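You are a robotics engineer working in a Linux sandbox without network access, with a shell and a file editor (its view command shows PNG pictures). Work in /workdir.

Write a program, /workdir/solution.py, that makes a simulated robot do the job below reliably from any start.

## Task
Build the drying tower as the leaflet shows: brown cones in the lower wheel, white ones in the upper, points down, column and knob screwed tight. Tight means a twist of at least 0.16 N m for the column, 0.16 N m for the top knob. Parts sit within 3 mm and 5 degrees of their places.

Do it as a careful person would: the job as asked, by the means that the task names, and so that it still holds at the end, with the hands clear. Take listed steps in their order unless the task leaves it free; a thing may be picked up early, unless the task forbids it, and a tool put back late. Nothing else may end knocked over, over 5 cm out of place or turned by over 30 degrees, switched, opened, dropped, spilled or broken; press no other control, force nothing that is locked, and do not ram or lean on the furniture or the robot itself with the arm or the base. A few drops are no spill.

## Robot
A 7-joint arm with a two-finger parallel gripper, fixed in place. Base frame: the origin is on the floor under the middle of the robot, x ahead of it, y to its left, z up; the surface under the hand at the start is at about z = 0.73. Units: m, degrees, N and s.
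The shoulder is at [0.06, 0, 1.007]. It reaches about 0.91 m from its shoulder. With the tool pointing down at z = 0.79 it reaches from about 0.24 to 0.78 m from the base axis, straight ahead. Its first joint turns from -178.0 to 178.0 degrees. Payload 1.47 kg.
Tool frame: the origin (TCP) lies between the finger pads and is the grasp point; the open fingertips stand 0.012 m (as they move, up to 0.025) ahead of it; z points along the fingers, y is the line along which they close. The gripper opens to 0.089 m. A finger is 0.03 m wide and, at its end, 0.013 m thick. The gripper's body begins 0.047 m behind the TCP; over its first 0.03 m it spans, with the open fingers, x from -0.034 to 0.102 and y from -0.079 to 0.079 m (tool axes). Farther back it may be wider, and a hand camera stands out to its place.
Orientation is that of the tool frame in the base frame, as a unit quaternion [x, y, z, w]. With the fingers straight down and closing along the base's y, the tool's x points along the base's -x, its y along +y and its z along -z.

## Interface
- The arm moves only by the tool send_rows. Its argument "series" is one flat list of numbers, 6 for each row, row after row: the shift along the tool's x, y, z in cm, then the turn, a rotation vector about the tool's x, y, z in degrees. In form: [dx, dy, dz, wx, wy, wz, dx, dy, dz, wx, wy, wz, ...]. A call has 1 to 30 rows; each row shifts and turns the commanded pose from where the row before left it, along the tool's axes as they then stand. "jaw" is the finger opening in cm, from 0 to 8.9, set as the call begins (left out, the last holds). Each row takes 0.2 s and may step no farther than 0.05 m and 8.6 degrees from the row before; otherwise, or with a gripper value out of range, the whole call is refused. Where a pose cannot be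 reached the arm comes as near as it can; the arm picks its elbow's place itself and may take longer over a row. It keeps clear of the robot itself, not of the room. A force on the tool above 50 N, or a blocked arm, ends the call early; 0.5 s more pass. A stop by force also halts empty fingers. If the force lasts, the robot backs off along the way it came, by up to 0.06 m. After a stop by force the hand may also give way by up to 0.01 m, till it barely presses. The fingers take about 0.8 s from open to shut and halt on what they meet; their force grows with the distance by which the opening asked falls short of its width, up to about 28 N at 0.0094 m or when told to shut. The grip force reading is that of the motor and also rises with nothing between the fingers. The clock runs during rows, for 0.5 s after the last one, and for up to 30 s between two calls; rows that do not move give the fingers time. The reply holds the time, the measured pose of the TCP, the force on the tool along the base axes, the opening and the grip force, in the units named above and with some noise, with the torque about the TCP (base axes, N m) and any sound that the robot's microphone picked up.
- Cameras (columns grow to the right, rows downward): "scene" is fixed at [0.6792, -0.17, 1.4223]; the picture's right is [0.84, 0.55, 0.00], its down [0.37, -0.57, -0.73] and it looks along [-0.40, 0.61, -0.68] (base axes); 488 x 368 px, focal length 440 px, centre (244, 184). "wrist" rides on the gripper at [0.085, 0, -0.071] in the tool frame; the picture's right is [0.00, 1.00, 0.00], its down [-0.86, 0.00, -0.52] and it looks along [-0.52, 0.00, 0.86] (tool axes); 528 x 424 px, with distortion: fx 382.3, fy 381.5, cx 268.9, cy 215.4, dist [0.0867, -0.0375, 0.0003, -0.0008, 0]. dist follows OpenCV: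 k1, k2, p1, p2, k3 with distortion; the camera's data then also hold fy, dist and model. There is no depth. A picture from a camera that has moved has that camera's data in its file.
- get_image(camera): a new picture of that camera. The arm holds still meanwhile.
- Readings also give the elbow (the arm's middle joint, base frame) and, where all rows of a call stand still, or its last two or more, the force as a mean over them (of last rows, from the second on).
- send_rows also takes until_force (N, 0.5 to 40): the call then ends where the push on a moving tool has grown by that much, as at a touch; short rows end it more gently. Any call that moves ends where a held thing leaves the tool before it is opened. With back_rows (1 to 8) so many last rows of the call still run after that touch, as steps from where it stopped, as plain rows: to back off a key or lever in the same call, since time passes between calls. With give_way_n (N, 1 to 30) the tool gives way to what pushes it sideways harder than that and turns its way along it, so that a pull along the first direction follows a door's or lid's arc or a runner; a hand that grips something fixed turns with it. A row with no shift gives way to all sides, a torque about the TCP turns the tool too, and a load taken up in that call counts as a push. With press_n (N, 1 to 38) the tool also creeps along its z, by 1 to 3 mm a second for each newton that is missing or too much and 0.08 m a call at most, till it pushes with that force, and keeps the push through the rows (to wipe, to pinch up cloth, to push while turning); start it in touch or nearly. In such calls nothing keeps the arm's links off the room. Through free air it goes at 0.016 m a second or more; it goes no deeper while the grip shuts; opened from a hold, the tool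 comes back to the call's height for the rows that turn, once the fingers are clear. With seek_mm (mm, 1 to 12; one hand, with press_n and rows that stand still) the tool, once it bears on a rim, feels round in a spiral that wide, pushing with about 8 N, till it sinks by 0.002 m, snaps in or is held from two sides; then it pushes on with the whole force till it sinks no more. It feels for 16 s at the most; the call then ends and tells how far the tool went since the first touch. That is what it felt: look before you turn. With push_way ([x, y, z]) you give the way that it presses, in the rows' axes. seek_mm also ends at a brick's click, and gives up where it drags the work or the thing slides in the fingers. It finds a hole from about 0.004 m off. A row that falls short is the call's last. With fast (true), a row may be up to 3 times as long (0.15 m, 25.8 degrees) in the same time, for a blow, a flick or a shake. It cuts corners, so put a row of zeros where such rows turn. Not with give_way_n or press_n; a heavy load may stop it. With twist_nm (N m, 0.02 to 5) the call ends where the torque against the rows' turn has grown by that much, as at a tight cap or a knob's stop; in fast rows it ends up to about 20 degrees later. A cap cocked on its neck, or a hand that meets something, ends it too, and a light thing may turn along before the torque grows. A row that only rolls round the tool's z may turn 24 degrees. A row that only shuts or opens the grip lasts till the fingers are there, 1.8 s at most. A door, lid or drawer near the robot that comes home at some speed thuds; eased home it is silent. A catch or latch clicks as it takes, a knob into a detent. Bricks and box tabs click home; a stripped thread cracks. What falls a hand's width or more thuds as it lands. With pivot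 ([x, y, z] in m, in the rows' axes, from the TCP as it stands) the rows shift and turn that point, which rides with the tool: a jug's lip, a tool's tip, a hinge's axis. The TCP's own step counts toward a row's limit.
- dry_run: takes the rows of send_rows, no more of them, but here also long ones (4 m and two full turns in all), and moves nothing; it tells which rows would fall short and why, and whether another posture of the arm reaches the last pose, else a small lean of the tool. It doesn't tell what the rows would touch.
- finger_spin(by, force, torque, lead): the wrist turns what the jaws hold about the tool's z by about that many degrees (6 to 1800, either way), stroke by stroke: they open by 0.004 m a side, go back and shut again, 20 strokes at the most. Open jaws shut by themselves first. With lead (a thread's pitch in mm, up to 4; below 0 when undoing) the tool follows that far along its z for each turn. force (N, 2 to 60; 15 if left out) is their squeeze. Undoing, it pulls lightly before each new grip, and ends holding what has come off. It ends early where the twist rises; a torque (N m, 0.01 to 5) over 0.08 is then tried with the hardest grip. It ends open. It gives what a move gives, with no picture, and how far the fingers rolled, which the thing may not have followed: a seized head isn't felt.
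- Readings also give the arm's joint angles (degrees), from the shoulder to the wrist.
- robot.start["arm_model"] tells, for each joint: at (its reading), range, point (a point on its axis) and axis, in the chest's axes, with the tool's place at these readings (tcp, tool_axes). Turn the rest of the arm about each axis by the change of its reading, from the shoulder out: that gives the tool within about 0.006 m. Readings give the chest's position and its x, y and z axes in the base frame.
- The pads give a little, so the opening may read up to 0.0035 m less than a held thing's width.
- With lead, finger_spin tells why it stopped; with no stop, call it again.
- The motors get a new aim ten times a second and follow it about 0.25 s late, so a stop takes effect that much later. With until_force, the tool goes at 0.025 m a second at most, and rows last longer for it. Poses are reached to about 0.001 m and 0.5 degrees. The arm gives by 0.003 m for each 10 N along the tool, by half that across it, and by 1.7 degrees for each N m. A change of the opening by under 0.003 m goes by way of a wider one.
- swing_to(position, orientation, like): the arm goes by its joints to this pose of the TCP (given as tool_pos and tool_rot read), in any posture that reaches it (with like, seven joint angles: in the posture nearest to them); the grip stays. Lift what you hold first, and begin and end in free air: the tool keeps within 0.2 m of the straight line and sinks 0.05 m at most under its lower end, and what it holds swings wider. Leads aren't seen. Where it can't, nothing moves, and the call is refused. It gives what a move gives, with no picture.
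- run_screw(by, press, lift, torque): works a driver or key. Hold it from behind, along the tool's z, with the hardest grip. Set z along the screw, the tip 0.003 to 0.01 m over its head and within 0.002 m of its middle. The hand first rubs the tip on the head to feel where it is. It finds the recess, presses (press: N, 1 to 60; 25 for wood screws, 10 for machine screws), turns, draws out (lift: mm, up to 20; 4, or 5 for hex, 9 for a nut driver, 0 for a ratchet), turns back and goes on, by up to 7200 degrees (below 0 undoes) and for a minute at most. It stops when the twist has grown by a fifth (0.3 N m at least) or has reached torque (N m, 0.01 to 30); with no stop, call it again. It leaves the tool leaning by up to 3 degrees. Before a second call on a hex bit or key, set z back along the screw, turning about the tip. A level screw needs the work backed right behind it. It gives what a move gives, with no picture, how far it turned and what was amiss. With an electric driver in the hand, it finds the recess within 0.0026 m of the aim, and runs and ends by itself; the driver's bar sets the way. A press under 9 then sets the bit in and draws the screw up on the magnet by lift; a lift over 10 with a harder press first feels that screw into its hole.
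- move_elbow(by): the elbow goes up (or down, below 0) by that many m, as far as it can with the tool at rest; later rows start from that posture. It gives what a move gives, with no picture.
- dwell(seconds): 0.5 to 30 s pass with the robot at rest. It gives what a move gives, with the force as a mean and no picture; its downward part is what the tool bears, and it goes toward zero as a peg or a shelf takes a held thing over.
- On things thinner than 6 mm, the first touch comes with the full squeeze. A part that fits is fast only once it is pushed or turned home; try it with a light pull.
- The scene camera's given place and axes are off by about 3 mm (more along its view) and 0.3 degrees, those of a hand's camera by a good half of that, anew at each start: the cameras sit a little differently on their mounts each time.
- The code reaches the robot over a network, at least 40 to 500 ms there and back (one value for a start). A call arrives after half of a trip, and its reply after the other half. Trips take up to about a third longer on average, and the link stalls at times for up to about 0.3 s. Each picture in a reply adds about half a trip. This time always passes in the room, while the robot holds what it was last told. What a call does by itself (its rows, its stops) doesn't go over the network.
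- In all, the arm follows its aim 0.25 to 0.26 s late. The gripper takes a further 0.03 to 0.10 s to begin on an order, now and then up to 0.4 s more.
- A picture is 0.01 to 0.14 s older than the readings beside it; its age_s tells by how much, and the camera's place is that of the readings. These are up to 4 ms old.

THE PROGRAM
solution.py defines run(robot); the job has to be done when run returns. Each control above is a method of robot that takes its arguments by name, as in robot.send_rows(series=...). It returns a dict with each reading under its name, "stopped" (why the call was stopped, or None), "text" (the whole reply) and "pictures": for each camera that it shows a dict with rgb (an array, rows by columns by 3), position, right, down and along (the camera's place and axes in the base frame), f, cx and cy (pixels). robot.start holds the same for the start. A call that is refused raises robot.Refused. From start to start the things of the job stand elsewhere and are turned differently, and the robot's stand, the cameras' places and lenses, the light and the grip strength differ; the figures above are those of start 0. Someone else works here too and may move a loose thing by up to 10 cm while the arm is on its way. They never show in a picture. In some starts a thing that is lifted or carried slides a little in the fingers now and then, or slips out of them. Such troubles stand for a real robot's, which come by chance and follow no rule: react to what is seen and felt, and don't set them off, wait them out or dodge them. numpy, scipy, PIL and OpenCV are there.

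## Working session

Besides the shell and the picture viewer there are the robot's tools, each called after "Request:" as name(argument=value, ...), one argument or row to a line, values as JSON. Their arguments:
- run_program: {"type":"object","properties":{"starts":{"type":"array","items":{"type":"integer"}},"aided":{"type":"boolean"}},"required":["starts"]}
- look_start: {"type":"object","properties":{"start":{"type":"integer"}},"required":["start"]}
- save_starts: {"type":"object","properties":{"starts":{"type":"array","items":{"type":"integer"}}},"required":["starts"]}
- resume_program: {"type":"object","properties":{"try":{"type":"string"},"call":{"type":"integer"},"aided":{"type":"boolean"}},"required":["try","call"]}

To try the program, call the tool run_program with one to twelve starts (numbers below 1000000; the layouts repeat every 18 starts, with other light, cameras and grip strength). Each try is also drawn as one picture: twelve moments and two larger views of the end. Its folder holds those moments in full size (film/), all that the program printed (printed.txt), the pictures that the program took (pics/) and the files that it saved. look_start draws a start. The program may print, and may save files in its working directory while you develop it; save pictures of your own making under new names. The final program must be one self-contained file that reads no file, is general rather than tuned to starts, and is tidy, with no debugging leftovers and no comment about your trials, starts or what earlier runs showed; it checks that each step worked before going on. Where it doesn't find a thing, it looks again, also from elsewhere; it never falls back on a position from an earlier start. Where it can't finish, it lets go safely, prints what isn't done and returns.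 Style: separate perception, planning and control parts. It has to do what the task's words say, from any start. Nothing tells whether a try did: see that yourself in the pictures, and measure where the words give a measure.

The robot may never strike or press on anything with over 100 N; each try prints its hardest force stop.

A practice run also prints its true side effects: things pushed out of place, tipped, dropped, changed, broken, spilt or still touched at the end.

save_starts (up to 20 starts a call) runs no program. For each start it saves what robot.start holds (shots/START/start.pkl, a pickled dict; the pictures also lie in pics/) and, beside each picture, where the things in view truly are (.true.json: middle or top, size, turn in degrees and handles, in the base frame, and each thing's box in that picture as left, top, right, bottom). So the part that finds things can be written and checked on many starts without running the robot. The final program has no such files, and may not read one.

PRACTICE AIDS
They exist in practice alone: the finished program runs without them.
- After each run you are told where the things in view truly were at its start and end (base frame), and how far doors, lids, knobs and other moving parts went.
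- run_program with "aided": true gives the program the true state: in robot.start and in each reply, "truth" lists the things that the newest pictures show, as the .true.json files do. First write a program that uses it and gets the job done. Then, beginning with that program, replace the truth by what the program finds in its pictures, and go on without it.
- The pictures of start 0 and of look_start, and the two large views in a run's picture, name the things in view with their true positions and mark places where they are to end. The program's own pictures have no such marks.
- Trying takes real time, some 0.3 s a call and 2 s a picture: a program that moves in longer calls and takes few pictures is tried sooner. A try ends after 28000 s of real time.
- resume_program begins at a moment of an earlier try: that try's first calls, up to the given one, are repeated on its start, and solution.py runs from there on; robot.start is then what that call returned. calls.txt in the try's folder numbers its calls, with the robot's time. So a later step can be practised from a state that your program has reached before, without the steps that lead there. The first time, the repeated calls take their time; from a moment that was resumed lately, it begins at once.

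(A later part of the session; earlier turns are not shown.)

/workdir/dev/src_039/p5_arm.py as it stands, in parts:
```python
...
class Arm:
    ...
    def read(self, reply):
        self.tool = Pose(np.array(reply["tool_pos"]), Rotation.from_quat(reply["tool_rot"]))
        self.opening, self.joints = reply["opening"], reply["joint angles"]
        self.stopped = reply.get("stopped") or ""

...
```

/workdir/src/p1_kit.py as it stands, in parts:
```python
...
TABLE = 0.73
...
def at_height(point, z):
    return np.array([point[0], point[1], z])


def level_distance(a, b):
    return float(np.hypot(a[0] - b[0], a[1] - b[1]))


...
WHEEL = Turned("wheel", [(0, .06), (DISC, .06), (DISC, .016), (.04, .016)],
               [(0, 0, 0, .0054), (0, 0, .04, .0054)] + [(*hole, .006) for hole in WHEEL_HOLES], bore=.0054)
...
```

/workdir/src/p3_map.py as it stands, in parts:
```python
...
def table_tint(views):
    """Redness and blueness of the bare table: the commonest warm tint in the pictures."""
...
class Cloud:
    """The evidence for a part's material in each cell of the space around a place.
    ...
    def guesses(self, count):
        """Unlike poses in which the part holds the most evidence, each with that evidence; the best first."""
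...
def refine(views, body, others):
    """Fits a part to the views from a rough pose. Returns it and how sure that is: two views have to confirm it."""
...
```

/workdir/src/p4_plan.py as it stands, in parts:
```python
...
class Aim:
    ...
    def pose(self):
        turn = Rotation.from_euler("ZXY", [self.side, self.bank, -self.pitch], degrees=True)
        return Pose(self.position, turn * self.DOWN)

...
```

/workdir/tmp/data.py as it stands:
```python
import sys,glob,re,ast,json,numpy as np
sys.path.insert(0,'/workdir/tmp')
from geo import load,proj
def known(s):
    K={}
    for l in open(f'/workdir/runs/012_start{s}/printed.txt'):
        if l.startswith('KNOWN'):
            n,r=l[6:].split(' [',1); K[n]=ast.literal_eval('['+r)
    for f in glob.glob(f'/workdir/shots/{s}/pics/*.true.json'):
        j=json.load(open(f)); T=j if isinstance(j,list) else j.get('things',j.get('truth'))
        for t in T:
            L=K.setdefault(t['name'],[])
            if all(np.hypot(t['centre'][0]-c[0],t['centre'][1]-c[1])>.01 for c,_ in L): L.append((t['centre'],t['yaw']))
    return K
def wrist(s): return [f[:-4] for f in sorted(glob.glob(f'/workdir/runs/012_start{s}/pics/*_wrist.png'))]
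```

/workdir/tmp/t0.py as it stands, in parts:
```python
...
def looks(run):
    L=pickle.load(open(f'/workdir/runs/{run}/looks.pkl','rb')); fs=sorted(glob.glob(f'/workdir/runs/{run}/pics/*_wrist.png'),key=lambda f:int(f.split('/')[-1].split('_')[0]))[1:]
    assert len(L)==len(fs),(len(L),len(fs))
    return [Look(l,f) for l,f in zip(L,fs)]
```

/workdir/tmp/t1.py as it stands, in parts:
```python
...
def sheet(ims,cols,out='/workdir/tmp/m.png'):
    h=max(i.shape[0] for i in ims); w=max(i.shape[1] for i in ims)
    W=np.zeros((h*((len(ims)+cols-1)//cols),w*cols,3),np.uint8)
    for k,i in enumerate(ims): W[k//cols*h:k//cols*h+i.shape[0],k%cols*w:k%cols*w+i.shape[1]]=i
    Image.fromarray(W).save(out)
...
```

```bash
cd /workdir && sed -n 335,390p src/p4_plan.py; cat src/p5_arm.py; cat dev/debug.py dev/wdrops.py
```

```text
        """A cost that grows as the hand nears things; infinite where it would touch a known one."""
        over_table = min(aim.pose.apply(hand_skin(round(opening, 3)))[:, 2].min(),
                         aim.posture.spine[:, 2].min() - ARM_RADIUS) - TABLE
        gaps = np.append(self.gaps(self.solid, aim, opening), over_table) if over_table > 0.0007 else np.zeros(1)
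        if gaps.min() < 0.0007:
            return np.inf
        doubtful = self.gaps(self.surroundings.tall, aim, opening).min()
        return np.exp(-gaps / 0.005).sum() + 2 * np.exp(-max(doubtful, -0.03) / self.MARGIN)

    def passage(self, aim, shift, opening, held=None):
        """The crowding on the straight way from the aim; infinite unless there is open sky at its end."""
        if self.sunk(self.skyline, aim.shifted(shift), opening, held) > 0 or not aim.shifted(shift / 3).reachable:
            return np.inf
        count = int(np.linalg.norm(shift) / 0.02) + 1
        return max(self.crowding(aim.shifted(shift * (k + 1) / count), opening) for k in range(count))

    def way_out(self, aim, width, held):
        """The cheapest shift that frees a gripped body, with its cost: upward, or else out from under something."""
        for height in (0.03, 0.06):
            cost = self.passage(aim, height * UP, width, held)
            if cost < np.inf:
                return cost / 2, height * UP
        best, body = (np.inf, None), Body(held.shape, aim.pose * held.pose)
        for shift in (0.06 * heading(aim.side + turn) + 0.01 * UP for turn in range(0, 360, 45)):
            if all(body.distance(self.solid - shift * share).min() > -0.002 for share in np.linspace(0.15, 1, 7)):
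                best = min(best, (1 + self.passage(aim, shift, width, held), shift), key=lambda option: option[0])
        return best

    @staticmethod
    def twist(aim, roll):
        """The cost of a wrist that is rolled far, or far from where it was."""
        return abs(aim.roll) * (0.002 + abs(aim.pitch) / 4000) + abs(aim.roll - roll) * 0.001

    def risk(self, aim):
        """The cost of an aim that has failed before, or of a nearly straight wrist, which follows its aim badly."""
        failures = sum(np.linalg.norm(other.position - aim.position) < 0.02
                       and np.hypot(wrap(other.side - aim.side), other.pitch - aim.pitch) < 25 for other in self.failed)
        return failures ** 2 + max(35 - aim.posture.joints[5], 0) / 8 * (abs(aim.pitch) > 20)

    def best_placing(self, held, seats, roll):
        """The cheapest placing of a held body on any of the seats: cost, aim and seat."""
        wide, best = HANDLES[held.shape].wide, (np.inf, None, None)
        options = [(self.twist(aim, roll) + abs(aim.pitch) / 30, aim, seat)
                   for seat in seats for aim in placings(held, seat) if -62 < aim.pitch < 82]
        for cost, aim, seat in sorted(options, key=lambda option: option[0]):
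            rise = (seat.entry + self.MARGIN) * UP
            if cost < best[0] and aim.reachable and aim.shifted(rise).reachable:
                cost += self.risk(aim) + self.crowding(aim, wide)
                if cost < best[0]:
                    cost += max(self.passage(aim, shift, wide) for shift in (rise, -0.045 * aim.pose.axis)) / 2
                if cost < best[0]:
                    best = (cost, aim, seat)
        return best

    def grasps(self, body, roll, wanted):
        """The wanted grasps of a body that the hand can get into and out of, with their costs; the plainest first."""


# ======================================================================================
# Control
# ======================================================================================

class Setback(Exception):
    """A step did not work out, but the job may go on after a new look at the table."""


class Refusal(Setback):
    """The robot would not make a call; nothing has moved."""


class Arm:
    """The robot's calls. Rows are relative, so the commanded pose is tracked here."""

    def __init__(self, robot):
        self.robot = robot
        self.mount = np.zeros(6)
        self.read(robot.start)
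        self.commanded, self.exact = self.tool, False
        self.jaw, self.width = self.opening, None   # the opening asked for, and the width of a firm hold

    def read(self, reply):
        self.tool = Pose(np.array(reply["tool_pos"]), Rotation.from_quat(reply["tool_rot"]))
        self.opening, self.joints = reply["opening"], reply["joint angles"]
        self.stopped = reply.get("stopped") or ""

    def call(self, control, ends_at=None, **arguments):
        """Makes a call that should leave the commanded pose at `ends_at`. Tells whether it ran to its end."""
        try:
            self.read(getattr(self.robot, control)(**arguments))
        except self.robot.Refused as refusal:
            raise Refusal(f"the robot refused a call: {refusal}") from refusal
        if self.stopped or ends_at is None:
            self.commanded, self.exact = self.tool, False
        else:
            self.commanded = ends_at
        if self.width and (self.opening < 0.87 * self.width or "left the tool" in self.stopped):
            self.width = None
            raise Setback("the part slipped in the fingers")
        return not self.stopped

    @property
    def aim(self):
        """The commanded pose, its roll counted the way that the wrist is wound."""
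        aim, wound = Aim.of(self.commanded), self.joints[4] + self.joints[6]
        return replace(aim, roll=wrap(aim.roll + wound) - wound)

    @property
    def contorted(self):
        """Whether the upper arm, the forearm or the wrist has turned over."""
        return abs(self.joints[2]) > 85 or abs(self.joints[4]) > 130 or self.joints[5] < 0

    def send(self, poses, **options):
        """Sends the tool through the poses, a row for each. Tells whether it got to the end."""
        for first in range(0, len(poses), 30):
            way = [self.commanded, *poses[first:first + 30]]
            rows = [a.inverse() * b for a, b in zip(way, way[1:])]
            series = [float(x) for row in rows for x in (*row.position * 100, *row.rotation.as_rotvec(degrees=True))]
            if not self.call("send_rows", way[-1], series=series, **options):
                return False
        return True

    def move(self, *aims, **options):
        """Moves through free air by way of the aims, easing into the last one. If it falls short, it goes back."""
        way = [self.aim]
        for aim in aims:
            way += way[-1].line_to(aim, 0.036, 8.0)
        way[-1:] = [way[-2].toward(way[-1], share) for share in (0.6, 0.85, 0.96, 1.0)]
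        if not self.send([aim.pose for aim in way[1:]], **options):
            raise Setback(f"a move was stopped: {self.stopped}")
        if np.linalg.norm(self.tool.position - self.commanded.position) > 0.006:
            self.send([aim.pose for aim in way[-2::-1]])
            self.exact = False
            raise Setback("the arm fell short of its aim")

    def feel(self, offset, force, gentle=0.006):
        """Shifts the tool slowly, and slower still over the last stretch. Tells whether a touch stopped it."""
        start, length, way = self.commanded, np.linalg.norm(offset), unit(offset)
        brisk = max(length - gentle, 0.0)
        marks = [*np.linspace(0, brisk, int(np.ceil(brisk / 0.005)) + 1)[1:],
                 *np.linspace(brisk, length, int(np.ceil((length - brisk) / 0.0015)) + 1)[1:]]
        if self.send([start.shifted(way * mark) for mark in marks], until_force=force):
            return False
        self.commanded = start.shifted(way * ((self.tool.position - start.position) @ way))
        return True

    def seek(self, width):
        """Pushes down lightly and feels round for a hole or a stud. Tells whether it was found."""
        down = self.commanded.rotation.inv().apply(-UP).tolist()
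        self.call("send_rows", series=[0.0] * 48, press_n=6, push_way=down, seek_mm=width * 1000)
        return "it sank" in self.stopped

    def spin(self, angle, torque):
        """Turns what the fingers hold along the kit's thread. Tells whether it came tight, and whether it is gone."""
        self.width = None
        self.call("finger_spin", by=angle, force=15, torque=torque, lead=float(np.sign(angle)) * 1.25)
        return "torque" in self.stopped, "nothing" in self.stopped

    def swing(self, aim, like=None):
        """Goes by the joints to the aim, by default in the plain posture; the commanded pose is then exact."""
        pose, like = aim.pose, like or aim.posture.joints
        if not self.call("swing_to", pose, position=pose.position.tolist(),
                         orientation=pose.rotation.as_quat().tolist(), like=like):
            raise Setback(f"a swing was stopped: {self.stopped}")
        self.exact = True

    def settle(self):
        """Brings a drifted elbow up, and makes the commanded pose exact after a call that left it in doubt."""
        aim = self.aim
        if abs(self.joints[2]) > 20:
            self.call("move_elbow", by=0.3)
        if not self.exact:
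            self.swing(aim, self.joints)

    def grip(self, opening):
        self.jaw, self.width = opening, None
        self.send([self.commanded], jaw=opening * 100)

    def holds_something(self):
        """Shuts the fingers a little more, and tells whether they meet anything."""
        if self.jaw and not self.width:
            self.grip(max(self.jaw - 0.0035, 0.0))
        return self.opening > self.jaw + 0.002

    def look(self):
        picture = self.robot.get_image(camera="wrist")["pictures"]["wrist"]
        return View(picture, self.mount, self.tool, self.opening)


# ---- development harness ----
import pickle, time, traceback, sys
np.set_printoptions(precision=1, suppress=True, linewidth=200)
LOGF = open('dev.log', 'w')
def log(*a):
    print(*a, file=LOGF); LOGF.flush()
def pk(p): return None if p is None else (p.position.tolist(), p.rotation.as_quat().tolist())
def bk(b): return None if b is None else (b.shape.name, pk(b.pose))
class Spy:
    def __init__(s, robot):
        s.r = robot; s.start = robot.start; s.Refused = robot.Refused; s.truth = robot.start.get('truth'); s.n = 0; s.t = 0; s.last = robot.start
    def __getattr__(s, name):
        def f(**k):
            s.n += 1
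            r = getattr(s.r, name)(**k)
            if r.get('truth'): s.truth = r['truth']
            if 'time_s' in r: s.t = r['time_s']; s.last = r
            if name not in ('get_image', 'dry_run', 'move_elbow') and ((r.get('stopped') and 'changed by as much' not in r['stopped']) or 'heard' in r['text'] or 'out of reach' in r['text'] or name == 'finger_spin' or 'press_n' in k):
                extra = [l for l in r['text'].split('\n')[11:] if not l.startswith(('joints allow', 'chest'))]
                log(f'    #{s.n} {name} p={r["tool_pos"]} F={r["force"]} o={r["opening"]} J={np.round(r["joint angles"]).astype(int).tolist()}', str(extra)[:(150 if 'seek_mm' not in k else 190)])
            return r
        return f
NAMES = {'foot': 'tower foot', 'wheel': 'cone wheel', 'knob': 'top knob'}
def truth_err(body):
    if body is None: return ''
    T = [t for t in (SPY.truth or []) if t['name'] == NAMES.get(body.shape.name, body.shape.name)]
    if not T: return ''
    c = body.point(body.shape.height / 2); t = min(T, key=lambda t: np.linalg.norm(np.array(t['centre']) - c))
    s = f"err {(c - t['centre']) * 1e3} lean {body.pose.lean:.1f}/{t['tilt']}"
    if body.shape is WHEEL: s += f" yaw {wrap(body.pose.yaw - t['yaw'], 72):.1f}"
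    return s
def wrap_fn(name, after):
    f = globals()[name]
    def g(*a, **k):
        r = f(*a, **k); after(r, *a); return r
    globals()[name] = g
def where(p): return f'({reach_of(p):.2f}@{azimuth(p):.0f} z{(p[2] - TABLE) * 1e3:.0f})'
def brief(x):
    if isinstance(x, Grasp): x = x.aim
    if isinstance(x, Aim): return f'r={reach_of(x.position):.3f} roll={x.roll:.0f} pitch={x.pitch:.0f}'
    if isinstance(x, Body): return f'{x.shape.name}{where(x.middle)} lean {x.pose.lean:.0f}'
    if isinstance(x, Step): return x.shape.name
    if isinstance(x, Turned): return x.name
    if isinstance(x, np.ndarray): return where(x)
    if isinstance(x, (tuple, list)) and x and isinstance(x[0], Seat): return f'{len(x)} seats lean {x[0].pose.lean:.0f}'
    return ''
LOOKS = []
def run(robot):
    global SPY
    SPY = Spy(robot); B = Builder(SPY); quiet = [0]
    look = Arm.look
    def look2(s):
        v = look(s)
        T = B.scene.tower
        LOOKS.append(dict(n=SPY.n, tag=[f.name for f in traceback.extract_stack()[:-1] if f.name in Builder.__dict__][-3:], tool=pk(s.tool), opening=s.opening, mount=s.mount.tolist(), truth=SPY.truth,
                          held=bk(B.held), loose=[bk(b) for b in B.scene.loose], tower=T and (T.position.tolist(), T.holes, T.yaws), tint=B.scene.tint))
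        pickle.dump(LOOKS, open('looks.pkl', 'wb'))
        return v
    Arm.look = look2
    def traced(name):
        f = getattr(Builder, name)
        def g(s, *a, **k):
            log(f'#{SPY.n} t={SPY.t} cpu={time.process_time():.0f} {name} {" ".join(map(brief, a))} J={np.round(s.arm.joints).astype(int).tolist()}')
            return f(s, *a, **k)
        setattr(Builder, name, g)
    for n in ('survey', 'calibrate', 'take', 'mount', 'set_down', 'lay_down', 'push', 'screw', 'look_for', 'final_check', 'recover', 'withdraw'): traced(n)
    sv = Scene.survey
    def sv2(s, views, untouched):
        quiet[0] += 1; r = sv(s, views, untouched); quiet[0] -= 1
        log('  surveyed', r, len(views), ' '.join(f'{b.shape.name[:5]}{where(b.position)}' + (f'lean{b.pose.lean:.0f}' if b.pose.lean > 1 else '') for b in s.loose + s.bodies[:1] if b.shape not in CONES or b.pose.lean > 1), 'missing', [m.name for m in s.missing]); return r
    Scene.survey = sv2
    wrap_fn('locate', lambda r, views, body, *a: quiet[0] or log(f'  locate {body.shape.name} share {r[1]:.2f} moved {(r[0].position - body.position) * 1e3} {wrap(r[0].pose.yaw - body.pose.yaw, 72):.1f}', truth_err(r[0])))
    wrap_fn('held_pose', lambda r, view, held, *a: log(f'  held {held.shape.name} at {r.position * 1e3} ' + ('same' if np.allclose(r.position, held.position) else f'MOVED {(r.position - held.position) * 1e3} turn {(r.pose.rotation * held.pose.rotation.inv()).as_rotvec(degrees=True)}') + f' o={SPY.last["opening"]}', truth_err(Body(held.shape, view.tool * r.pose))))
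    wrap_fn('seated_pose', lambda r, views, body, *a: log(f'  seated {body.shape.name} share {r[1]:.2f} dz {(r[0].position - body.position)[2] * 1e3:.1f} lean {r[0].pose.lean:.1f}', truth_err(body)))
    wrap_fn('follow_tower', lambda r, views, t, *a: quiet[0] or log(f'  tower share {r[1]:.2f} moved {(r[0].position - t.position) * 1e3} {np.subtract(r[0].yaws, t.yaws)}', truth_err(r[0].disc)))
    wrap_fn('find_fallen', lambda r, *a: log(f'  fallen {brief(r[0])} share {r[1]:.2f}', truth_err(r[0])))
    wrap_fn('hints', lambda r, *a: log(f'  hints cpu={time.process_time():.0f}', ' '.join(map(brief, r))))
    wrap_fn('in_place', lambda r, *a: r or log('  NOT IN PLACE'))
    low = Builder.lower
    def low2(s, *a, **k):
        r = low(s, *a, **k); log(f'  lowered high={r * 1e3:.1f} {brief(s.arm.aim)} off {(s.arm.tool.position - s.arm.commanded.position) * 1e3}'); return r
    Builder.lower = low2
    init = Setback.__init__
    def init2(s, *a): log(f'#{SPY.n} !!! SETBACK', *a); init(s, *a)
    Setback.__init__ = init2
    if 'sabotage' in globals(): sabotage(B)
    try:
        r = B.build(); B.withdraw(); print('RESULT', r or 'built')
    except Exception:
        log(traceback.format_exc()); print('CRASH', traceback.format_exc()[-300:])
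    log(f'END #{SPY.n} t={SPY.t} done={B.scene.tower and B.scene.tower.done} cpu={time.process_time():.0f}')


def sabotage(B):
    import random
    rng = random.Random(int(abs(B.middle) * 1000) + int(SPY.start['pictures']['wrist']['rgb'].sum()) % 1000 + SEED)
    travel = Builder.travel; per = collections.Counter()
    def wheels(): return [(np.round(np.subtract(t['centre'], at_height(B.scene.tower.position, TABLE)) * 1e3).astype(int).tolist(), t['tilt']) for t in SPY.truth if t['name'] == 'cone wheel']
    def travel2(s, goal, opening=None):
        done = s.scene.tower.done
        if (not s.held or s.held.shape is not WHEEL or per[done] >= DROPS.get(done, 0) or level_distance(goal.position, s.scene.tower.position) > 0.04
                or level_distance(goal.position, s.arm.tool.position) < 0.05):
            return travel(s, goal, opening)
        per[done] += 1
        legs = s.planner.route(s.arm.aim, goal, s.arm.opening, s.held)
        way = [s.arm.aim] + [a for leg in legs for a in leg]
        way = [b for a, c in zip(way, way[1:]) for b in a.line_to(c, 0.036, 8.0) if np.linalg.norm(c.position - a.position) > 1e-4]
        want = rng.uniform(0.025, 0.125)
        k = int(np.argmin([abs(level_distance(a.position, s.scene.tower.position) - want) for a in way])) + 1
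        s.arm.send([a.pose for a in way[:k]])
        log(f'  DROP step {done} {brief(s.carried)} tower {level_distance(s.carried.middle, s.scene.tower.position):.3f}')
        s.arm.width = None; s.arm.jaw = HANDLES[WHEEL].wide
        s.arm.send([s.arm.commanded] * 2, jaw=HANDLES[WHEEL].wide * 100)
        s.arm.call('dwell', s.arm.commanded, seconds=2.5)
        s.arm.look(); log('  LANDED', wheels())
        raise Setback('deliberate drop')
    Builder.travel = travel2
    flip = Builder.flip
    def flip2(s, f): log('  LANDED flip', brief(f.body)); flip(s, f)
    Builder.flip = flip2
    fetch = Builder.fetch
    def fetch2(s, step):
        if s.scene.tower.done >= 8: B.PATIENCE = 0; raise Setback('enough')
        fetch(s, step)
    Builder.fetch = fetch2
    B.PATIENCE = 5
SEED, DROPS = 1, {0: 1, 7: 2}
```

```bash
cd /workdir && cat tmp/t0.py; cat dev/short.sh; ls runs | tail -30; df -h . | tail -1
```

```text
exec(open('/workdir/tmp/t1.py').read())
import pickle
SH={s.name:s for s in(FOOT,WHEEL,COLUMN,KNOB,BROWN,WHITE,BLOCK)}
def up(p): return p and Pose(np.array(p[0]),Rotation.from_quat(p[1]))
def ub(b): return b and Body(SH[b[0]],up(b[1]))
class Look:
    def __init__(s,l,f):
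        s.__dict__.update(l); s.f=f; s.tool=up(l['tool']); s.held=ub(l['held']); s.loose=[ub(b) for b in l['loose']]
        s.tower=l['tower'] and Tower(np.array(l['tower'][0]),l['tower'][1],l['tower'][2])
    def view(s): return View(load(s.f[:-4]),np.array(s.mount),s.tool,s.opening)
    @property
    def bodies(s): return (s.tower.bodies if s.tower else [])+s.loose
def looks(run):
    L=pickle.load(open(f'/workdir/runs/{run}/looks.pkl','rb')); fs=sorted(glob.glob(f'/workdir/runs/{run}/pics/*_wrist.png'),key=lambda f:int(f.split('/')[-1].split('_')[0]))[1:]
    assert len(L)==len(fs),(len(L),len(fs))
    return [Look(l,f) for l,f in zip(L,fs)]
#!/bin/bash
# events of a run: setbacks with a little context
for d in /workdir/runs/$1*; do echo "== $(basename $d)"; grep -E "SETBACK|fallen|hints|NOT IN|set_down|lay_down|MOVED|high=(1[2-9]|[2-9][0-9])|END|Traceback|DROP|out of reach|LANDED|lean [1-9][0-9]+ r=" $d/dev.log | sed -E "s/ J=[^]]*]$//; s/ t=[0-9.]+ cpu=[0-9]+//" | cut -c1-230; done
038_start207
038_start208
038_start209
038_start210
038_start211
039_start212
039_start213
039_start214
039_start215
039_start216
039_start217
039_start218
039_start219
039_start220
039_start221
039_start222
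039_start223
040_start213
041_start213
042_start213
043_start124
043_start125
043_start126
043_start127
043_start128
043_start129
043_start130
043_start131
043_start132
043_start133
/dev/vda        252G  4.7G   77G   6% /
```

```bash
cd /workdir && for s in 124 128 129 130; do echo "== $s"; grep -E "SETBACK|fallen|hints|NOT IN|DROP|LANDED|END" runs/043_start$s/dev.log | sed -E "s/ J=[^]]*]$//; s/ t=[0-9.]+ cpu=[0-9]+//" | cut -c1-200 | tail -22; done
```

```text
== 124
  LANDED [([74, 242, 20], 0), ([55, 43, 32], 12)]
#86 !!! SETBACK deliberate drop
  hints cpu=67 wheel(0.33@11 z20) lean 0 wheel(0.45@36 z55) lean 0 wheel(0.39@10 z145) lean 0
  fallen wheel(0.34@11 z32) lean 12 share 0.86 err [ 0.8 -0.1 -0. ] lean 11.9/12 yaw 0.4
#123 !!! SETBACK the wheel cannot reach its place
#149 !!! SETBACK the part slipped in the fingers
  hints cpu=102 wheel(0.56@-45 z20) lean 0 wheel(0.53@-38 z145) lean 0 wheel(0.78@-55 z80) lean 0
  fallen wheel(0.56@-45 z20) lean 0 share 0.89 err [-0.1  0.   0. ] lean 0.0/0 yaw -0.1
  DROP step 7 wheel(0.29@8 z208) lean 0 tower 0.025
  LANDED [([92, 116, 20], 180), ([-1, 0, 40], 0)]
#317 !!! SETBACK deliberate drop
  hints cpu=177 wheel(0.39@21 z20) lean 0 wheel(0.30@3 z80) lean 0
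  fallen wheel(0.39@21 z20) lean 180 share 0.89 err [ 0.2 -0.1  0. ] lean 180.0/180 yaw 8.5
  LANDED flip wheel(0.39@21 z20) lean 180
  fallen wheel(0.52@46 z20) lean 0 share 0.86 err [0.1 0.1 0. ] lean 0.0/0 yaw -0.1
  DROP step 7 wheel(0.32@20 z192) lean 0 tower 0.089
  LANDED [([36, 117, 26], 6), ([-1, 0, 40], 0)]
#389 !!! SETBACK deliberate drop
  hints cpu=232 wheel(0.34@24 z20) lean 0 wheel(0.30@4 z80) lean 0 wheel(0.29@17 z55) lean 0
  fallen wheel(0.34@24 z26) lean 6 share 0.90 err [ 1.  -0.5  0.4] lean 6.2/6 yaw 0.3
#432 !!! SETBACK enough
END #433 t=1350.8 done=8 cpu=253
== 128
  fallen wheel(0.55@67 z35) lean 163 share 0.24 err [ 10.5  -3.6 -27.8] lean 162.6/64 yaw 3.7
  fallen wheel(0.55@66 z31) lean 152 share 0.32 err [ 21.3  -1.6 -31.6] lean 152.4/64 yaw -16.6
  fallen wheel(0.55@66 z32) lean 158 share 0.29 err [ 19.6  -3.7 -31.1] lean 158.4/64 yaw -18.9
  fallen wheel(0.83@52 z30) lean 10 share 0.22 err [226.7 168.3  -9.8] lean 10.1/0 yaw 19.9
  hints cpu=513 wheel(0.55@67 z55) lean 0 wheel(0.55@62 z80) lean 0 wheel(0.83@53 z35) lean 0
  hints cpu=563 wheel(0.55@66 z35) lean 0 wheel(0.55@58 z80) lean 0 wheel(0.83@53 z20) lean 0
#471 !!! SETBACK the wheel was not found
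  hints cpu=576 wheel(0.56@61 z80) lean 0 wheel(0.55@68 z80) lean 0 wheel(0.83@53 z35) lean 0
  fallen wheel(0.55@66 z36) lean 163 share 0.23 err [ 11.1  -3.6 -27.3] lean 162.9/64 yaw 28.2
  fallen wheel(0.56@66 z32) lean 157 share 0.27 err [ 21.7  -1.  -31.4] lean 156.5/64 yaw -7.1
  fallen wheel(0.82@53 z55) lean 8 share 0.22 err [212.1 166.5  15. ] lean 7.8/0 yaw -4.1
  hints cpu=649 wheel(0.55@67 z55) lean 0 wheel(0.55@61 z80) lean 0 wheel(0.83@53 z35) lean 0
  hints cpu=709 wheel(0.55@66 z35) lean 0 wheel(0.55@58 z80) lean 0 wheel(0.83@53 z20) lean 0
#550 !!! SETBACK the wheel was not found
  hints cpu=729 wheel(0.56@61 z80) lean 0 wheel(0.55@67 z55) lean 0 wheel(0.82@52 z55) lean 0
  fallen wheel(0.55@66 z36) lean 162 share 0.24 err [ 11.6  -4.  -27.1] lean 162.0/64 yaw 7.5
  fallen wheel(0.56@66 z30) lean 154 share 0.29 err [ 21.7  -0.5 -33.1] lean 154.0/64 yaw -10.2
  fallen wheel(0.83@52 z25) lean 5 share 0.25 err [226.5 166.7 -15.1] lean 4.7/0 yaw 20.2
  hints cpu=798 wheel(0.55@67 z55) lean 0 wheel(0.55@62 z80) lean 0 wheel(0.83@53 z35) lean 0
  hints cpu=850 wheel(0.55@66 z35) lean 0 wheel(0.55@58 z80) lean 0 wheel(0.83@53 z20) lean 0
#621 !!! SETBACK the wheel was not found
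END #621 t=1740.8 done=7 cpu=850
== 129
  hints cpu=603 wheel(0.42@78 z80) lean 0 wheel(0.45@86 z80) lean 0 wheel(0.48@79 z55) lean 0
  hints cpu=652 wheel(0.42@78 z80) lean 0 wheel(0.45@86 z80) lean 0 wheel(0.81@51 z145) lean 0
  fallen wheel(0.91@55 z63) lean 8 share 0.16 err [446.7 342.   23.4] lean 8.1/0 yaw 1.8
#603 !!! SETBACK the wheel was not found
  hints cpu=690 wheel(0.42@78 z80) lean 0 wheel(0.45@84 z145) lean 0
  fallen wheel(0.44@85 z89) lean 180 share 0.25 err [ 15.9 -40.5  28.7] lean 180.0/90 yaw 31.4
  fallen wheel(0.45@85 z21) lean 175 share 0.30 err [ 15.3 -36.2 -38.7] lean 174.9/90 yaw -28.8
  fallen wheel(0.44@86 z87) lean 165 share 0.19 err [ 14.5 -38.9  27. ] lean 164.9/90 yaw 21.9
  hints cpu=768 wheel(0.42@78 z80) lean 0 wheel(0.45@86 z80) lean 0 wheel(0.48@79 z55) lean 0
  hints cpu=828 wheel(0.41@76 z80) lean 0 wheel(0.45@86 z80) lean 0 wheel(0.81@51 z145) lean 0
  fallen wheel(0.85@56 z116) lean 9 share 0.20 err [402.  298.6  75.7] lean 9.4/0 yaw -16.1
#686 !!! SETBACK the wheel was not found
  hints cpu=855 wheel(0.42@78 z80) lean 0 wheel(0.45@84 z145) lean 0
  fallen wheel(0.49@89 z39) lean 173 share 0.20 err [-14.5   7.2 -21.3] lean 172.6/90 yaw 26.6
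  fallen wheel(0.45@85 z21) lean 175 share 0.30 err [ 15.3 -36.1 -38.7] lean 174.8/90 yaw -17.2
  fallen wheel(0.45@86 z23) lean 166 share 0.22 err [  8.8 -29.4 -36.8] lean 166.3/90 yaw -18.8
  fallen wheel(0.48@86 z28) lean 166 share 0.19 err [ 11.5  -7.  -32.3] lean 165.9/90 yaw -10.1
  hints cpu=927 wheel(0.42@78 z80) lean 0 wheel(0.45@86 z80) lean 0 wheel(0.48@79 z55) lean 0
  hints cpu=979 wheel(0.42@77 z80) lean 0 wheel(0.45@86 z80) lean 0 wheel(0.81@51 z145) lean 0
  fallen wheel(0.88@51 z115) lean 21 share 0.16 err [472.4 277.2  74.7] lean 20.7/0 yaw -22.6
#832 !!! SETBACK the wheel was not found
END #833 t=2210.2 done=7 cpu=991
== 130
  hints cpu=424 wheel(0.60@52 z80) lean 0 wheel(0.75@59 z35) lean 0 wheel(0.85@49 z35) lean 0
  fallen wheel(0.73@55 z143) lean 10 share 0.15 err [ 50.5 -36.7  82.9] lean 9.8/90 yaw -6.3
  fallen wheel(0.74@59 z23) lean 165 share 0.16 err [  9.9   1.8 -36.6] lean 165.2/90 yaw 27.4
  fallen wheel(0.85@49 z32) lean 0 share 0.19 err [191.    5.9 -28. ] lean 0.0/90 yaw 9.0
  hints cpu=479 wheel(0.59@50 z80) lean 0 wheel(0.75@59 z35) lean 0 wheel(0.85@49 z35) lean 0
  hints cpu=520 wheel(0.59@49 z80) lean 0 wheel(0.72@59 z110) lean 0 wheel(0.84@49 z55) lean 0
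#517 !!! SETBACK the wheel was not found
  hints cpu=537 wheel(0.60@52 z80) lean 0 wheel(0.75@59 z35) lean 0 wheel(0.84@49 z55) lean 0
  fallen wheel(0.73@55 z142) lean 9 share 0.15 err [ 50.4 -35.3  81.6] lean 9.4/90 yaw -7.2
  fallen wheel(0.75@59 z24) lean 162 share 0.16 err [ 12.9   4.2 -36. ] lean 161.9/90 yaw -8.1
  fallen wheel(0.84@49 z56) lean 6 share 0.15 err [187.1 -11.1  -4. ] lean 5.6/90 yaw -8.3
  hints cpu=579 wheel(0.59@50 z80) lean 0 wheel(0.75@59 z35) lean 0 wheel(0.84@49 z55) lean 0
  hints cpu=622 wheel(0.59@49 z80) lean 0 wheel(0.73@59 z110) lean 0 wheel(0.84@49 z55) lean 0
#582 !!! SETBACK the wheel was not found
  hints cpu=642 wheel(0.60@52 z80) lean 0 wheel(0.75@59 z35) lean 0 wheel(0.85@49 z35) lean 0
  fallen wheel(0.74@57 z86) lean 167 share 0.17 err [ 28.6 -18.8  26. ] lean 167.2/90 yaw -12.4
  fallen wheel(0.76@50 z81) lean 7 share 0.15 err [121.  -55.2  21.2] lean 6.7/90 yaw 5.7
  fallen wheel(0.85@49 z34) lean 9 share 0.16 err [187.8   7.3 -25.6] lean 9.5/90 yaw -2.0
  hints cpu=700 wheel(0.59@50 z80) lean 0 wheel(0.75@59 z35) lean 0 wheel(0.85@49 z35) lean 0
  hints cpu=746 wheel(0.59@49 z80) lean 0 wheel(0.73@59 z110) lean 0 wheel(0.85@50 z55) lean 0
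#653 !!! SETBACK the wheel was not found
END #653 t=1823.8 done=7 cpu=746
```

```bash
cd /workdir && cat src/p2_see.py | sed -n 1,190p
```

```text
# ======================================================================================
# Perception
# ======================================================================================

class View:
    """One picture with its camera. The mount is the camera's offset from its given pose."""

    def __init__(self, picture, mount=np.zeros(6), tool=None, opening=None):
        self.image = cv2.GaussianBlur(np.asarray(picture["rgb"], np.float32), (0, 0), 0.7)
        self.focal = np.array([picture["f"], picture.get("fy", picture["f"])])
        self.centre = np.array([picture["cx"], picture["cy"]])
        self.distortion = picture.get("dist", [0.0] * 5)
        axes = np.column_stack([picture["right"], picture["down"], picture["along"]])
        self.given = Pose(np.array(picture["position"], float), Rotation.from_matrix(axes))
        self.tool, self.materials = tool, {}
        self.remount(mount)
        self.clear = np.zeros(self.image.shape[:2], np.float32)
        self.clear[3:-3, 3:-3] = 1
        if tool is not None:
            for box in finger_boxes(opening):
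                corners = self.project(tool.apply(list(itertools.product(*box))))
                hull = cv2.convexHull(np.round(corners).astype(np.int32))
                cv2.fillConvexPoly(self.clear, hull, 0)
                cv2.polylines(self.clear, [hull], True, 0, 7 if mount.any() else 25)

    def remount(self, mount):
        pose = self.given * Pose(mount[:3], Rotation.from_rotvec(mount[3:]))
        self.eye, self.axes = pose.position, pose.rotation.as_matrix()

    def project(self, points):
        local = (points - self.eye) @ self.axes
        depth = np.maximum(local[..., 2], 1e-3)
        x, y = local[..., 0] / depth, local[..., 1] / depth
        k1, k2, p1, p2, k3 = self.distortion
        r2 = np.minimum(x * x + y * y, 1.5)
        gain = 1 + r2 * (k1 + r2 * (k2 + r2 * k3))
        bent = np.stack([x * gain + 2 * p1 * x * y + p2 * (r2 + 2 * x * x),
                         y * gain + 2 * p2 * x * y + p1 * (r2 + 2 * y * y)], axis=-1)
        return bent * self.focal + self.centre


def sample(image, pixels):
    """Values of an image at pixel positions (any shape, ending in 2); zero outside it."""
    pixels = np.clip(pixels, -1e4, 1e4).astype(np.float32)
    grid = pixels.reshape(len(pixels), -1, 2)
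    return cv2.remap(image, grid, None, cv2.INTER_LINEAR).reshape(pixels.shape[:-1] + image.shape[2:])


def in_sight(view, points, bodies):
    """Which points neither the fingers nor any of the bodies hide."""
    free = sample(view.clear, view.project(points)) > 0.99
    rays = unit(view.eye - points)
    along = points[:, None] + rays[:, None] * np.arange(0.002, 0.2, 0.003)[:, None]
    for body in bodies:
        middle = body.point(body.shape.height / 2) - points
        near = np.linalg.norm(np.cross(middle, rays), axis=1) < np.hypot(body.shape.radius, body.shape.height / 2)
        near &= free
        if near.any():
            free[near] = body.distance(along[near]).min(axis=1) > -0.0002
    return free


class Outline:
    """The visible edges of a body in one view, with the picture's contrast across each."""

    STEP = 0.5

    def __init__(self, view, body, others, reach):
        self.view = view
        local, tangents = body.shape.edges(body.pose.inverse().apply(view.eye))
        points = body.pose.apply(local)
        keep = in_sight(view, points, [body, *others])
        self.local, points = local[keep], points[keep]
        self.pixels = view.project(points)
        self.offsets = np.arange(-reach - 1, reach + 1.01, self.STEP)
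        if not keep.any():
            self.normals, self.contrast = self.pixels, np.zeros((0, len(self.offsets)))
            return
        along = unit(view.project(points + 1e-4 * body.pose.rotation.apply(tangents[keep])) - self.pixels)
        self.normals = along[:, ::-1] * [1, -1]
        line = self.pixels[:, None] + self.normals[:, None] * self.offsets[:, None]
        colours = sum(sample(view.image, line + k * along[:, None]) for k in (-1, 0, 1)) / 3
        if body.shape is BROWN and body.pose.lean > 20:
            # On the table a brown cone stands out less than its shadow, so only the hue counts.
            light = colours.mean(axis=2, keepdims=True)
            colours = 128 + 450 * (colours - light) / (light + 20)
        slope = np.linalg.norm(np.gradient(colours, self.STEP, axis=1), axis=2)
        self.contrast = slope / (colours.mean(axis=(1, 2))[:, None] + 30) * (sample(view.clear, line) > 0.99)

    def moved(self, pose):
        """How far each edge point moves across its edge, in pixels, if the body has this pose."""
        return ((self.view.project(pose.apply(self.local)) - self.pixels) * self.normals).sum(axis=1)

    def agreement(self, moves):
        """Summed contrast for each column of edge movements."""
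        scaled = self.contrast / (self.contrast.max(axis=1, keepdims=True) + 0.04)
        index = np.round((moves - self.offsets[0]) / self.STEP).astype(int)
        return np.take_along_axis(scaled, np.clip(index, 0, len(self.offsets) - 1), axis=1).sum(axis=0)

    def peaks(self):
        """Offset of the likeliest edge from each point, and how much that edge counts."""
        left, middle, right = self.contrast[:, :-2], self.contrast[:, 1:-1], self.contrast[:, 2:]
        nearness = np.exp(-(self.offsets[1:-1] / self.offsets[-1]) ** 2)
        merit = middle * nearness * (middle > left) * (middle >= right) * (left > 0) * (right > 0)
        rows, best = np.arange(len(merit)), merit.argmax(axis=1)
        a, b, c = left[rows, best], middle[rows, best], right[rows, best]
        offset = self.offsets[1:-1][best] + self.STEP * np.clip((c - a) / (4 * b - 2 * a - 2 * c + 1e-9), -1, 1)
        return offset, (merit[rows, best] > 0) * b ** 2 / (b ** 2 + 0.04 ** 2)


def nudged(pose, change, pivot):
    """The pose shifted by change[:3] and turned by the rotation vector change[3:] about the pivot."""
    turn = Rotation.from_rotvec(change[3:])
    return Pose(pivot + turn.apply(pose.position - pivot) + change[:3], turn * pose.rotation)


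SLIDE = np.diag([0.01, 0.01, 0, 0, 0, 0])[:2]
SLIDE_AND_SPIN = np.diag([0.01, 0.01, 0, 0, 0, 0.3])[[0, 1, 5]]
ANY_WAY = np.diag([0.01, 0.01, 0.01, 0.2, 0.2, 0.2])


def search(views, body, ways, extent, others=(), pivot=None, reach=24):
    """The best match of the body's edges on a grid of changes: each way, times -extent to extent."""
    pivot = body.position if pivot is None else pivot
    grid = np.array(list(itertools.product(np.linspace(-extent, extent, 41), repeat=len(ways))))
    total = np.zeros(len(grid))
    for view in views:
        outline = Outline(view, body, others, reach)
        if len(outline.local):
            rates = np.column_stack([outline.moved(nudged(body.pose, 0.01 * way, pivot)) / 0.01 for way in ways])
            total += outline.agreement(rates @ grid.T)
    best = grid[np.argmax(total - 1e-3 * np.abs(grid).sum(axis=1))]
    return replace(body, pose=nudged(body.pose, best @ ways, pivot))


def fit(views, body, ways, others=(), pivot=None, reaches=(4, 3, 2, 2)):
    """Fits the body to the edges near its outline. Each way is a change of pose of likely size.

    Returns the fitted body and the share of its visible edges that the pictures confirm.
    """
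    pivot = body.position if pivot is None else pivot
    start, amounts, share = body.pose, np.zeros(len(ways)), 0.0
    for reach in reaches:
        outlines = [o for o in (Outline(v, body, others, reach) for v in views) if len(o.local)]
        if sum(len(o.local) for o in outlines) < 12:
            return body, 0.0
        offsets, weights = map(np.concatenate, zip(*(o.peaks() for o in outlines)))
        trials = [nudged(start, (amounts + 0.01 * e) @ ways, pivot) for e in np.eye(len(ways))]
        rates = np.column_stack([np.concatenate([o.moved(p) for o in outlines]) / 0.01 for p in trials])
        step = np.zeros(len(ways))
        for _ in range(6):
            trust = weights / (1 + ((rates @ step - offsets) / (0.35 * reach)) ** 2) ** 2
            step = np.linalg.solve(rates.T @ (trust[:, None] * rates) + np.eye(len(ways)),
                                   rates.T @ (trust * offsets) - amounts)
        amounts += step
        body = replace(body, pose=nudged(start, amounts @ ways, pivot))
        share = float(np.mean(weights * (np.abs(rates @ step - offsets) < 1.0)))
    return body, share


def calibrate(sightings):
    """The hand camera's offset from its given pose, from views of upright bodies on the table.

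    Each sighting is a body and the views that show it. The offset is zero if too few edges were found.
    """
    marks = []
    for number, (body, views) in enumerate(sightings):
        for view in views:
            single = search([view], body, SLIDE, 1.2, reach=32)
            single, share = fit([view], single, ANY_WAY[[0, 1, 2, 5]])
            outline = Outline(view, single, (), 2)
            if share > 0.35 and len(outline.local) > 60:
                offsets, weights = outline.peaks()
                marks.append((number, view, single.pose.rotation.apply(outline.local), outline.normals,
                              outline.pixels + outline.normals * offsets[:, None], np.sqrt(weights)))
    if len(marks) < 4:
        return np.zeros(6)
    scale = np.array([0.003] * 3 + [0.004] * 3)

    def misfit(values):
        errors = [values[:6]]
        for number, view, points, normals, pixels, weights in marks:
            view.remount(values[:6] * scale)
            place = sightings[number][0].position + 0.003 * np.append(values[6 + 2 * number:][:2], 0)
            errors.append(((view.project(points + place) - pixels) * normals).sum(axis=1) * weights)
        return np.concatenate(errors)

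    return least_squares(misfit, np.zeros(6 + 2 * len(sightings)), loss="soft_l1", f_scale=0.5).x[:6] * scale
```

```bash
cd /workdir && cat tmp/t1.py | head -30; cat dev/ed.py; cat > tmp/w1.py <<'EOF'
exec(open('/workdir/tmp/t0.py').read())
for s in (128,129,130):
    L=looks(f'043_start{s}')
    # groups of inspect views under look_for
    idx=[i for i,l in enumerate(L) if l.tag[-2:]==['look_for','inspect']]
    print(s,len(L),[L[i].n for i in idx[::4]])
    idx=[i for i,l in enumerate(L) if l.tag[-1:]==['survey']]
    print('  survey',[L[i].n for i in idx][:40])
    print([ (t['name'],np.round(t['centre'],3).tolist(),t['tilt']) for t in L[-1].truth if t['name'] in('cone wheel','tower foot')], L[-1].tower.position)
EOF
python tmp/w1.py
```

```text
import sys,time; sys.path.insert(0,'/workdir/tmp')
from data import *
from PIL import Image
for p in ('p1_kit','p2_see','p3_map','p4_plan'): exec(open(f'/workdir/src/{p}.py').read())
np.set_printoptions(precision=1,suppress=True,linewidth=200)
CAM=Pose(np.array([.085,0,-.071]),Rotation.from_matrix(np.column_stack([[0,1,0],[-.8566,0,-.516],[-.516,0,.8566]])))
def view(f,o):
    c=load(f); v=View(c); return View(c,tool=v.given*CAM.inverse(),opening=o)
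def draw(v,bodies,others=(),size=60,s=4,centre=None):
    b=bodies[0]; u=v.project(b.point(b.shape.height/2)) if centre is None else np.array(centre); x0,y0=np.round(u).astype(int)-size
    M=np.float32([[s,0,-x0*s+(s-1)/2],[0,s,-y0*s+(s-1)/2]])
    im=cv2.warpAffine((255*(v.image/255)**.7).astype(np.uint8),M,(2*size*s,2*size*s),flags=cv2.INTER_CUBIC)
    for b in bodies:
        o=Outline(v,b,others,2)
        if len(o.local)==0: continue
        off,w=o.peaks()
        for p,d,k in zip(o.pixels,off,w):
            q=((p-[x0,y0])*s+(s-1)/2).round().astype(int); cv2.circle(im,tuple(map(int,q)),1,(0,255,0) if abs(d)<1 and k>.5 else (255,0,0),-1)
    return im
def sheet(ims,cols,out='/workdir/tmp/m.png'):
    h=max(i.shape[0] for i in ims); w=max(i.shape[1] for i in ims)
    W=np.zeros((h*((len(ims)+cols-1)//cols),w*cols,3),np.uint8)
    for k,i in enumerate(ims): W[k//cols*h:k//cols*h+i.shape[0],k%cols*w:k%cols*w+i.shape[1]]=i
    Image.fromarray(W).save(out)
S13=[18,19,21,23,25,27,28,31,32,33,34,35]
def run13(s,mount=np.zeros(6)):
    j=json.load(open(f'/workdir/runs/013_start{s}/log.json')); fs=sorted(glob.glob(f'/workdir/runs/013_start{s}/pics/*_wrist.png'))[1:]
    V={}
    for f,l in zip(fs,j['log']): V.setdefault(l['tag'],[]).append(View(load(f[:-4]),mount,Pose(np.array(l['pos']),Rotation.from_quat(l['rot'])),l['opening']))
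    return V,j['K']
def sub(path, a, b, n=1):
    path='/workdir/src/'+{'1':'p1_kit','2':'p2_see','3':'p3_map','4':'p4_plan','5':'p5_arm','6':'p6_job'}[path]+'.py' if len(path)==1 else path
    s=open(path).read(); assert s.count(a)>=1,(path,a); open(path,'w').write(s.replace(a,b,n))
128 169 [46, 245, 264, 274, 310, 329, 339, 377, 408, 425, 446, 482, 509, 523, 561, 584, 594]
  survey [4, 6, 8, 38, 40, 42, 237, 239, 241, 286, 288, 290, 293, 295, 297, 299, 302, 304, 306, 351, 353, 355, 358, 360, 362, 364, 367, 369, 371, 458, 460, 462, 465, 467, 469, 471, 474, 476, 478, 537]
[('tower foot', [0.338, 0.488, 0.765], 0), ('cone wheel', [0.268, 0.507, 0.793], 64), ('cone wheel', [0.339, 0.488, 0.77], 0)] [0.3 0.5 0.7]
129 198 [53, 169, 278, 320, 337, 346, 373, 401, 426, 456, 480, 514, 545, 560, 589, 617, 634, 643, 670, 698, 723, 747, 773, 812]
  survey [4, 6, 8, 46, 48, 50, 162, 164, 166, 268, 270, 272, 310, 312, 314, 356, 358, 360, 363, 365, 367, 369, 393, 395, 397, 448, 450, 452, 470, 472, 474, 476, 504, 506, 508, 570, 572, 574, 577, 579]
[('tower foot', [0.138, 0.406, 0.765], 0), ('cone wheel', [0.08, 0.482, 0.79], 90), ('cone wheel', [0.138, 0.405, 0.77], 0)] [0.1 0.4 0.7]
130 177 [47, 90, 285, 301, 320, 329, 347, 387, 407, 423, 461, 480, 490, 527, 543, 557, 593, 612, 626]
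  survey [4, 6, 8, 39, 41, 43, 82, 84, 86, 277, 279, 281, 341, 343, 371, 373, 375, 377, 380, 382, 384, 439, 441, 444, 446, 448, 450, 453, 455, 457, 506, 508, 511, 513, 515, 517, 520, 522, 524, 571]
[('tower foot', [0.441, 0.466, 0.765], 0), ('cone wheel', [0.428, 0.639, 0.79], 90), ('cone wheel', [0.441, 0.466, 0.77], 0)] [0.4 0.5 0.7]
```

```bash
cd /workdir && cat > tmp/w2.py <<'EOF'
exec(open('/workdir/tmp/t0.py').read())
np.set_printoptions(precision=2)
for s,sv,first in ((128,(237,239,241),(245,264,274)),(129,(310,312,314),(320,337,346)),(130,(341,343),(347,387,407))):
    L=looks(f'043_start{s}')
    by={l.n:i for i,l in enumerate(L)}
    ls=[L[by[n]] for n in sv]; views=[l.view for l in ls]
    l1=L[by[first[0]]]
    tint=table_tint(views)
    tr=[t for t in l1.truth if t['name']=='cone wheel']
    print(s,[(np.round(t['centre'],3).tolist(),t['tilt']) for t in tr])
    c=np.array([t for t in tr if t['tilt']>30][0]['centre']) if any(t['tilt']>30 for t in tr) else l1.tower.position
    t0=time.time()
    for v,b in Cloud(views,tint,WHEEL,l1.bodies,at_height(l1.tower.position,TABLE+.05),0.28,0.0015+0.28/110).guesses(5):
        print('   wide',round(v,2),(b.middle-c)*1e3,round(b.pose.lean))
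    print(time.time()-t0)
    for n in first:
        views=[l.view for l in L[by[n]:by[n]+4]]
        place=np.mean([l.tool.position for l in L[by[n]:by[n]+4]],axis=0)
        print('  look',n,(place-c)*1e3)
        if level_distance(place,c)>.1: continue
        for v,b in Cloud(views,tint,WHEEL,l1.bodies,at_height(place,TABLE+.05),0.11,0.0015+0.11/110).guesses(5):
            r,sh=refine(views,b,l1.bodies)
            print('   near',round(v,2),(b.middle-c)*1e3,round(b.pose.lean),'->',(r.middle-c)*1e3,round(r.pose.lean),round(sh,2))
EOF
python tmp/w2.py
```

```text
128 [([0.268, 0.507, 0.793], 64), ([0.339, 0.488, 0.77], 0)]
   wide 0.22 [  0.25 -15.3  -24.03] 69
   wide 0.07 [  7.99  19.75 -37.49] 72
   wide 0.0 [302.31 217.29 -20.72] 70
   wide 0.0 [-174.96 -252.93  -16.96] 78
   wide 0.0 [-174.7  -235.76  -24.91] 102
3.537916421890259
  look 245 [ 61.17 -19.53 159.57]
   near 0.37 [10.42 15.68 -2.32] 115 -> [-3.34  5.91 -6.23] 64 0.31
   near 0.37 [ 7.48 13.55 -3.  ] 87 -> [-5.38 15.3  -0.33] 91 0.13
  look 264 [-16.03  -1.22 160.05]
   near -0.15 [ -5.2    7.8  -60.19] 92 -> [ -6.08   6.01 -57.88] 90 0.19
   near -1.97 [-177.97 -132.88   49.01] 38 -> [-176.23 -120.86   53.76] 37 0.14
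   near -1.99 [-120.62 -111.75   35.  ] 172 -> [-127.92 -111.2    30.93] 175 0.14
   near -2.0 [-140.28   89.81   32.31] 175 -> [-140.17   89.35   34.08] 169 0.06
   near -2.0 [-98.36 139.99  35.49] 163 -> [-98.14 138.71  25.38] 168 0.06
  look 274 [208.27  50.37 101.78]
129 [([0.08, 0.482, 0.79], 90), ([0.138, 0.405, 0.77], 0)]
   wide 0.22 [  6.65 -18.44  -3.76] 83
   wide 0.0 [-187.38 -310.55   -9.92] 78
   wide 0.0 [-183.05 -282.75  -18.35] 101
   wide -0.03 [307.26 153.59  -8.83] 71
   wide -0.04 [307.72 173.31 -13.35] 66
3.0131964683532715
  look 320 [ 65.95 -73.9  162.35]
   near 0.53 [ -5.49   5.84 -19.18] 109 -> [-4.07 19.65 -8.31] 69 0.12
   near 0.21 [-23.72  20.11 -17.62] 124 -> [-21.6   19.9  -19.02] 125 0.13
   near 0.21 [  3.21  27.71 -20.97] 131 -> [  6.68  26.47 -22.84] 130 0.11
  look 337 [ -8.8   -0.45 162.6 ]
   near 0.49 [ -8.76 -11.95   6.2 ] 102 -> [ -5.65 -11.25   1.51] 98 0.2
   near -0.4 [  93.58 -104.44   16.31] 38 -> [  93.91 -104.79   11.92] 33 0.13
   near -0.44 [  95.22 -108.87   -1.82] 51 -> [  93.09 -105.64    6.97] 56 0.13
   near -0.49 [100.18 -97.49  -6.65] 100 -> [ 100.78 -117.32   -2.44] 72 0.17
  look 346 [ 29.62 -31.5  195.02]
   near 0.61 [  6.32 -10.77  20.07] 93 -> [  2.82 -16.96  19.28] 91 0.15
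130 [([0.428, 0.639, 0.79], 90), ([0.441, 0.466, 0.77], 0)]
   wide 0.0 [224.98  65.22 -13.63] 84
   wide 0.0 [254.08  62.25  -8.9 ] 67
   wide 0.0 [257.66  72.21 -16.86] 100
   wide 0.0 [-232.1  -406.54   -9.92] 78
   wide 0.0 [-227.77 -378.74  -18.35] 101
2.600893259048462
  look 347 [  82.3  -105.75  100.45]
  look 387 [   0.12 -170.52  162.95]
  look 407 [-18.35 -34.73 100.13]
   near 0.61 [  2.16 -16.26  -1.04] 81 -> [-8.21 -4.99 -1.61] 93 0.15
```

```bash
cd /workdir && cat > tmp/w3.py <<'EOF'
exec(open('/workdir/tmp/t0.py').read())
ims=[]
for s,ns in ((128,(245,)),(129,(320,337)),(130,(407,))):
    L=looks(f'043_start{s}'); by={l.n:i for i,l in enumerate(L)}
    for n in ns:
        for l in L[by[n]:by[n]+4]: ims.append(cv2.resize(np.array(Image.open(l.f).convert('RGB')),None,fx=.65,fy=.65,interpolation=cv2.INTER_AREA))
sheet(ims,4)
EOF
python tmp/w3.py
```

```text
(no output)
```

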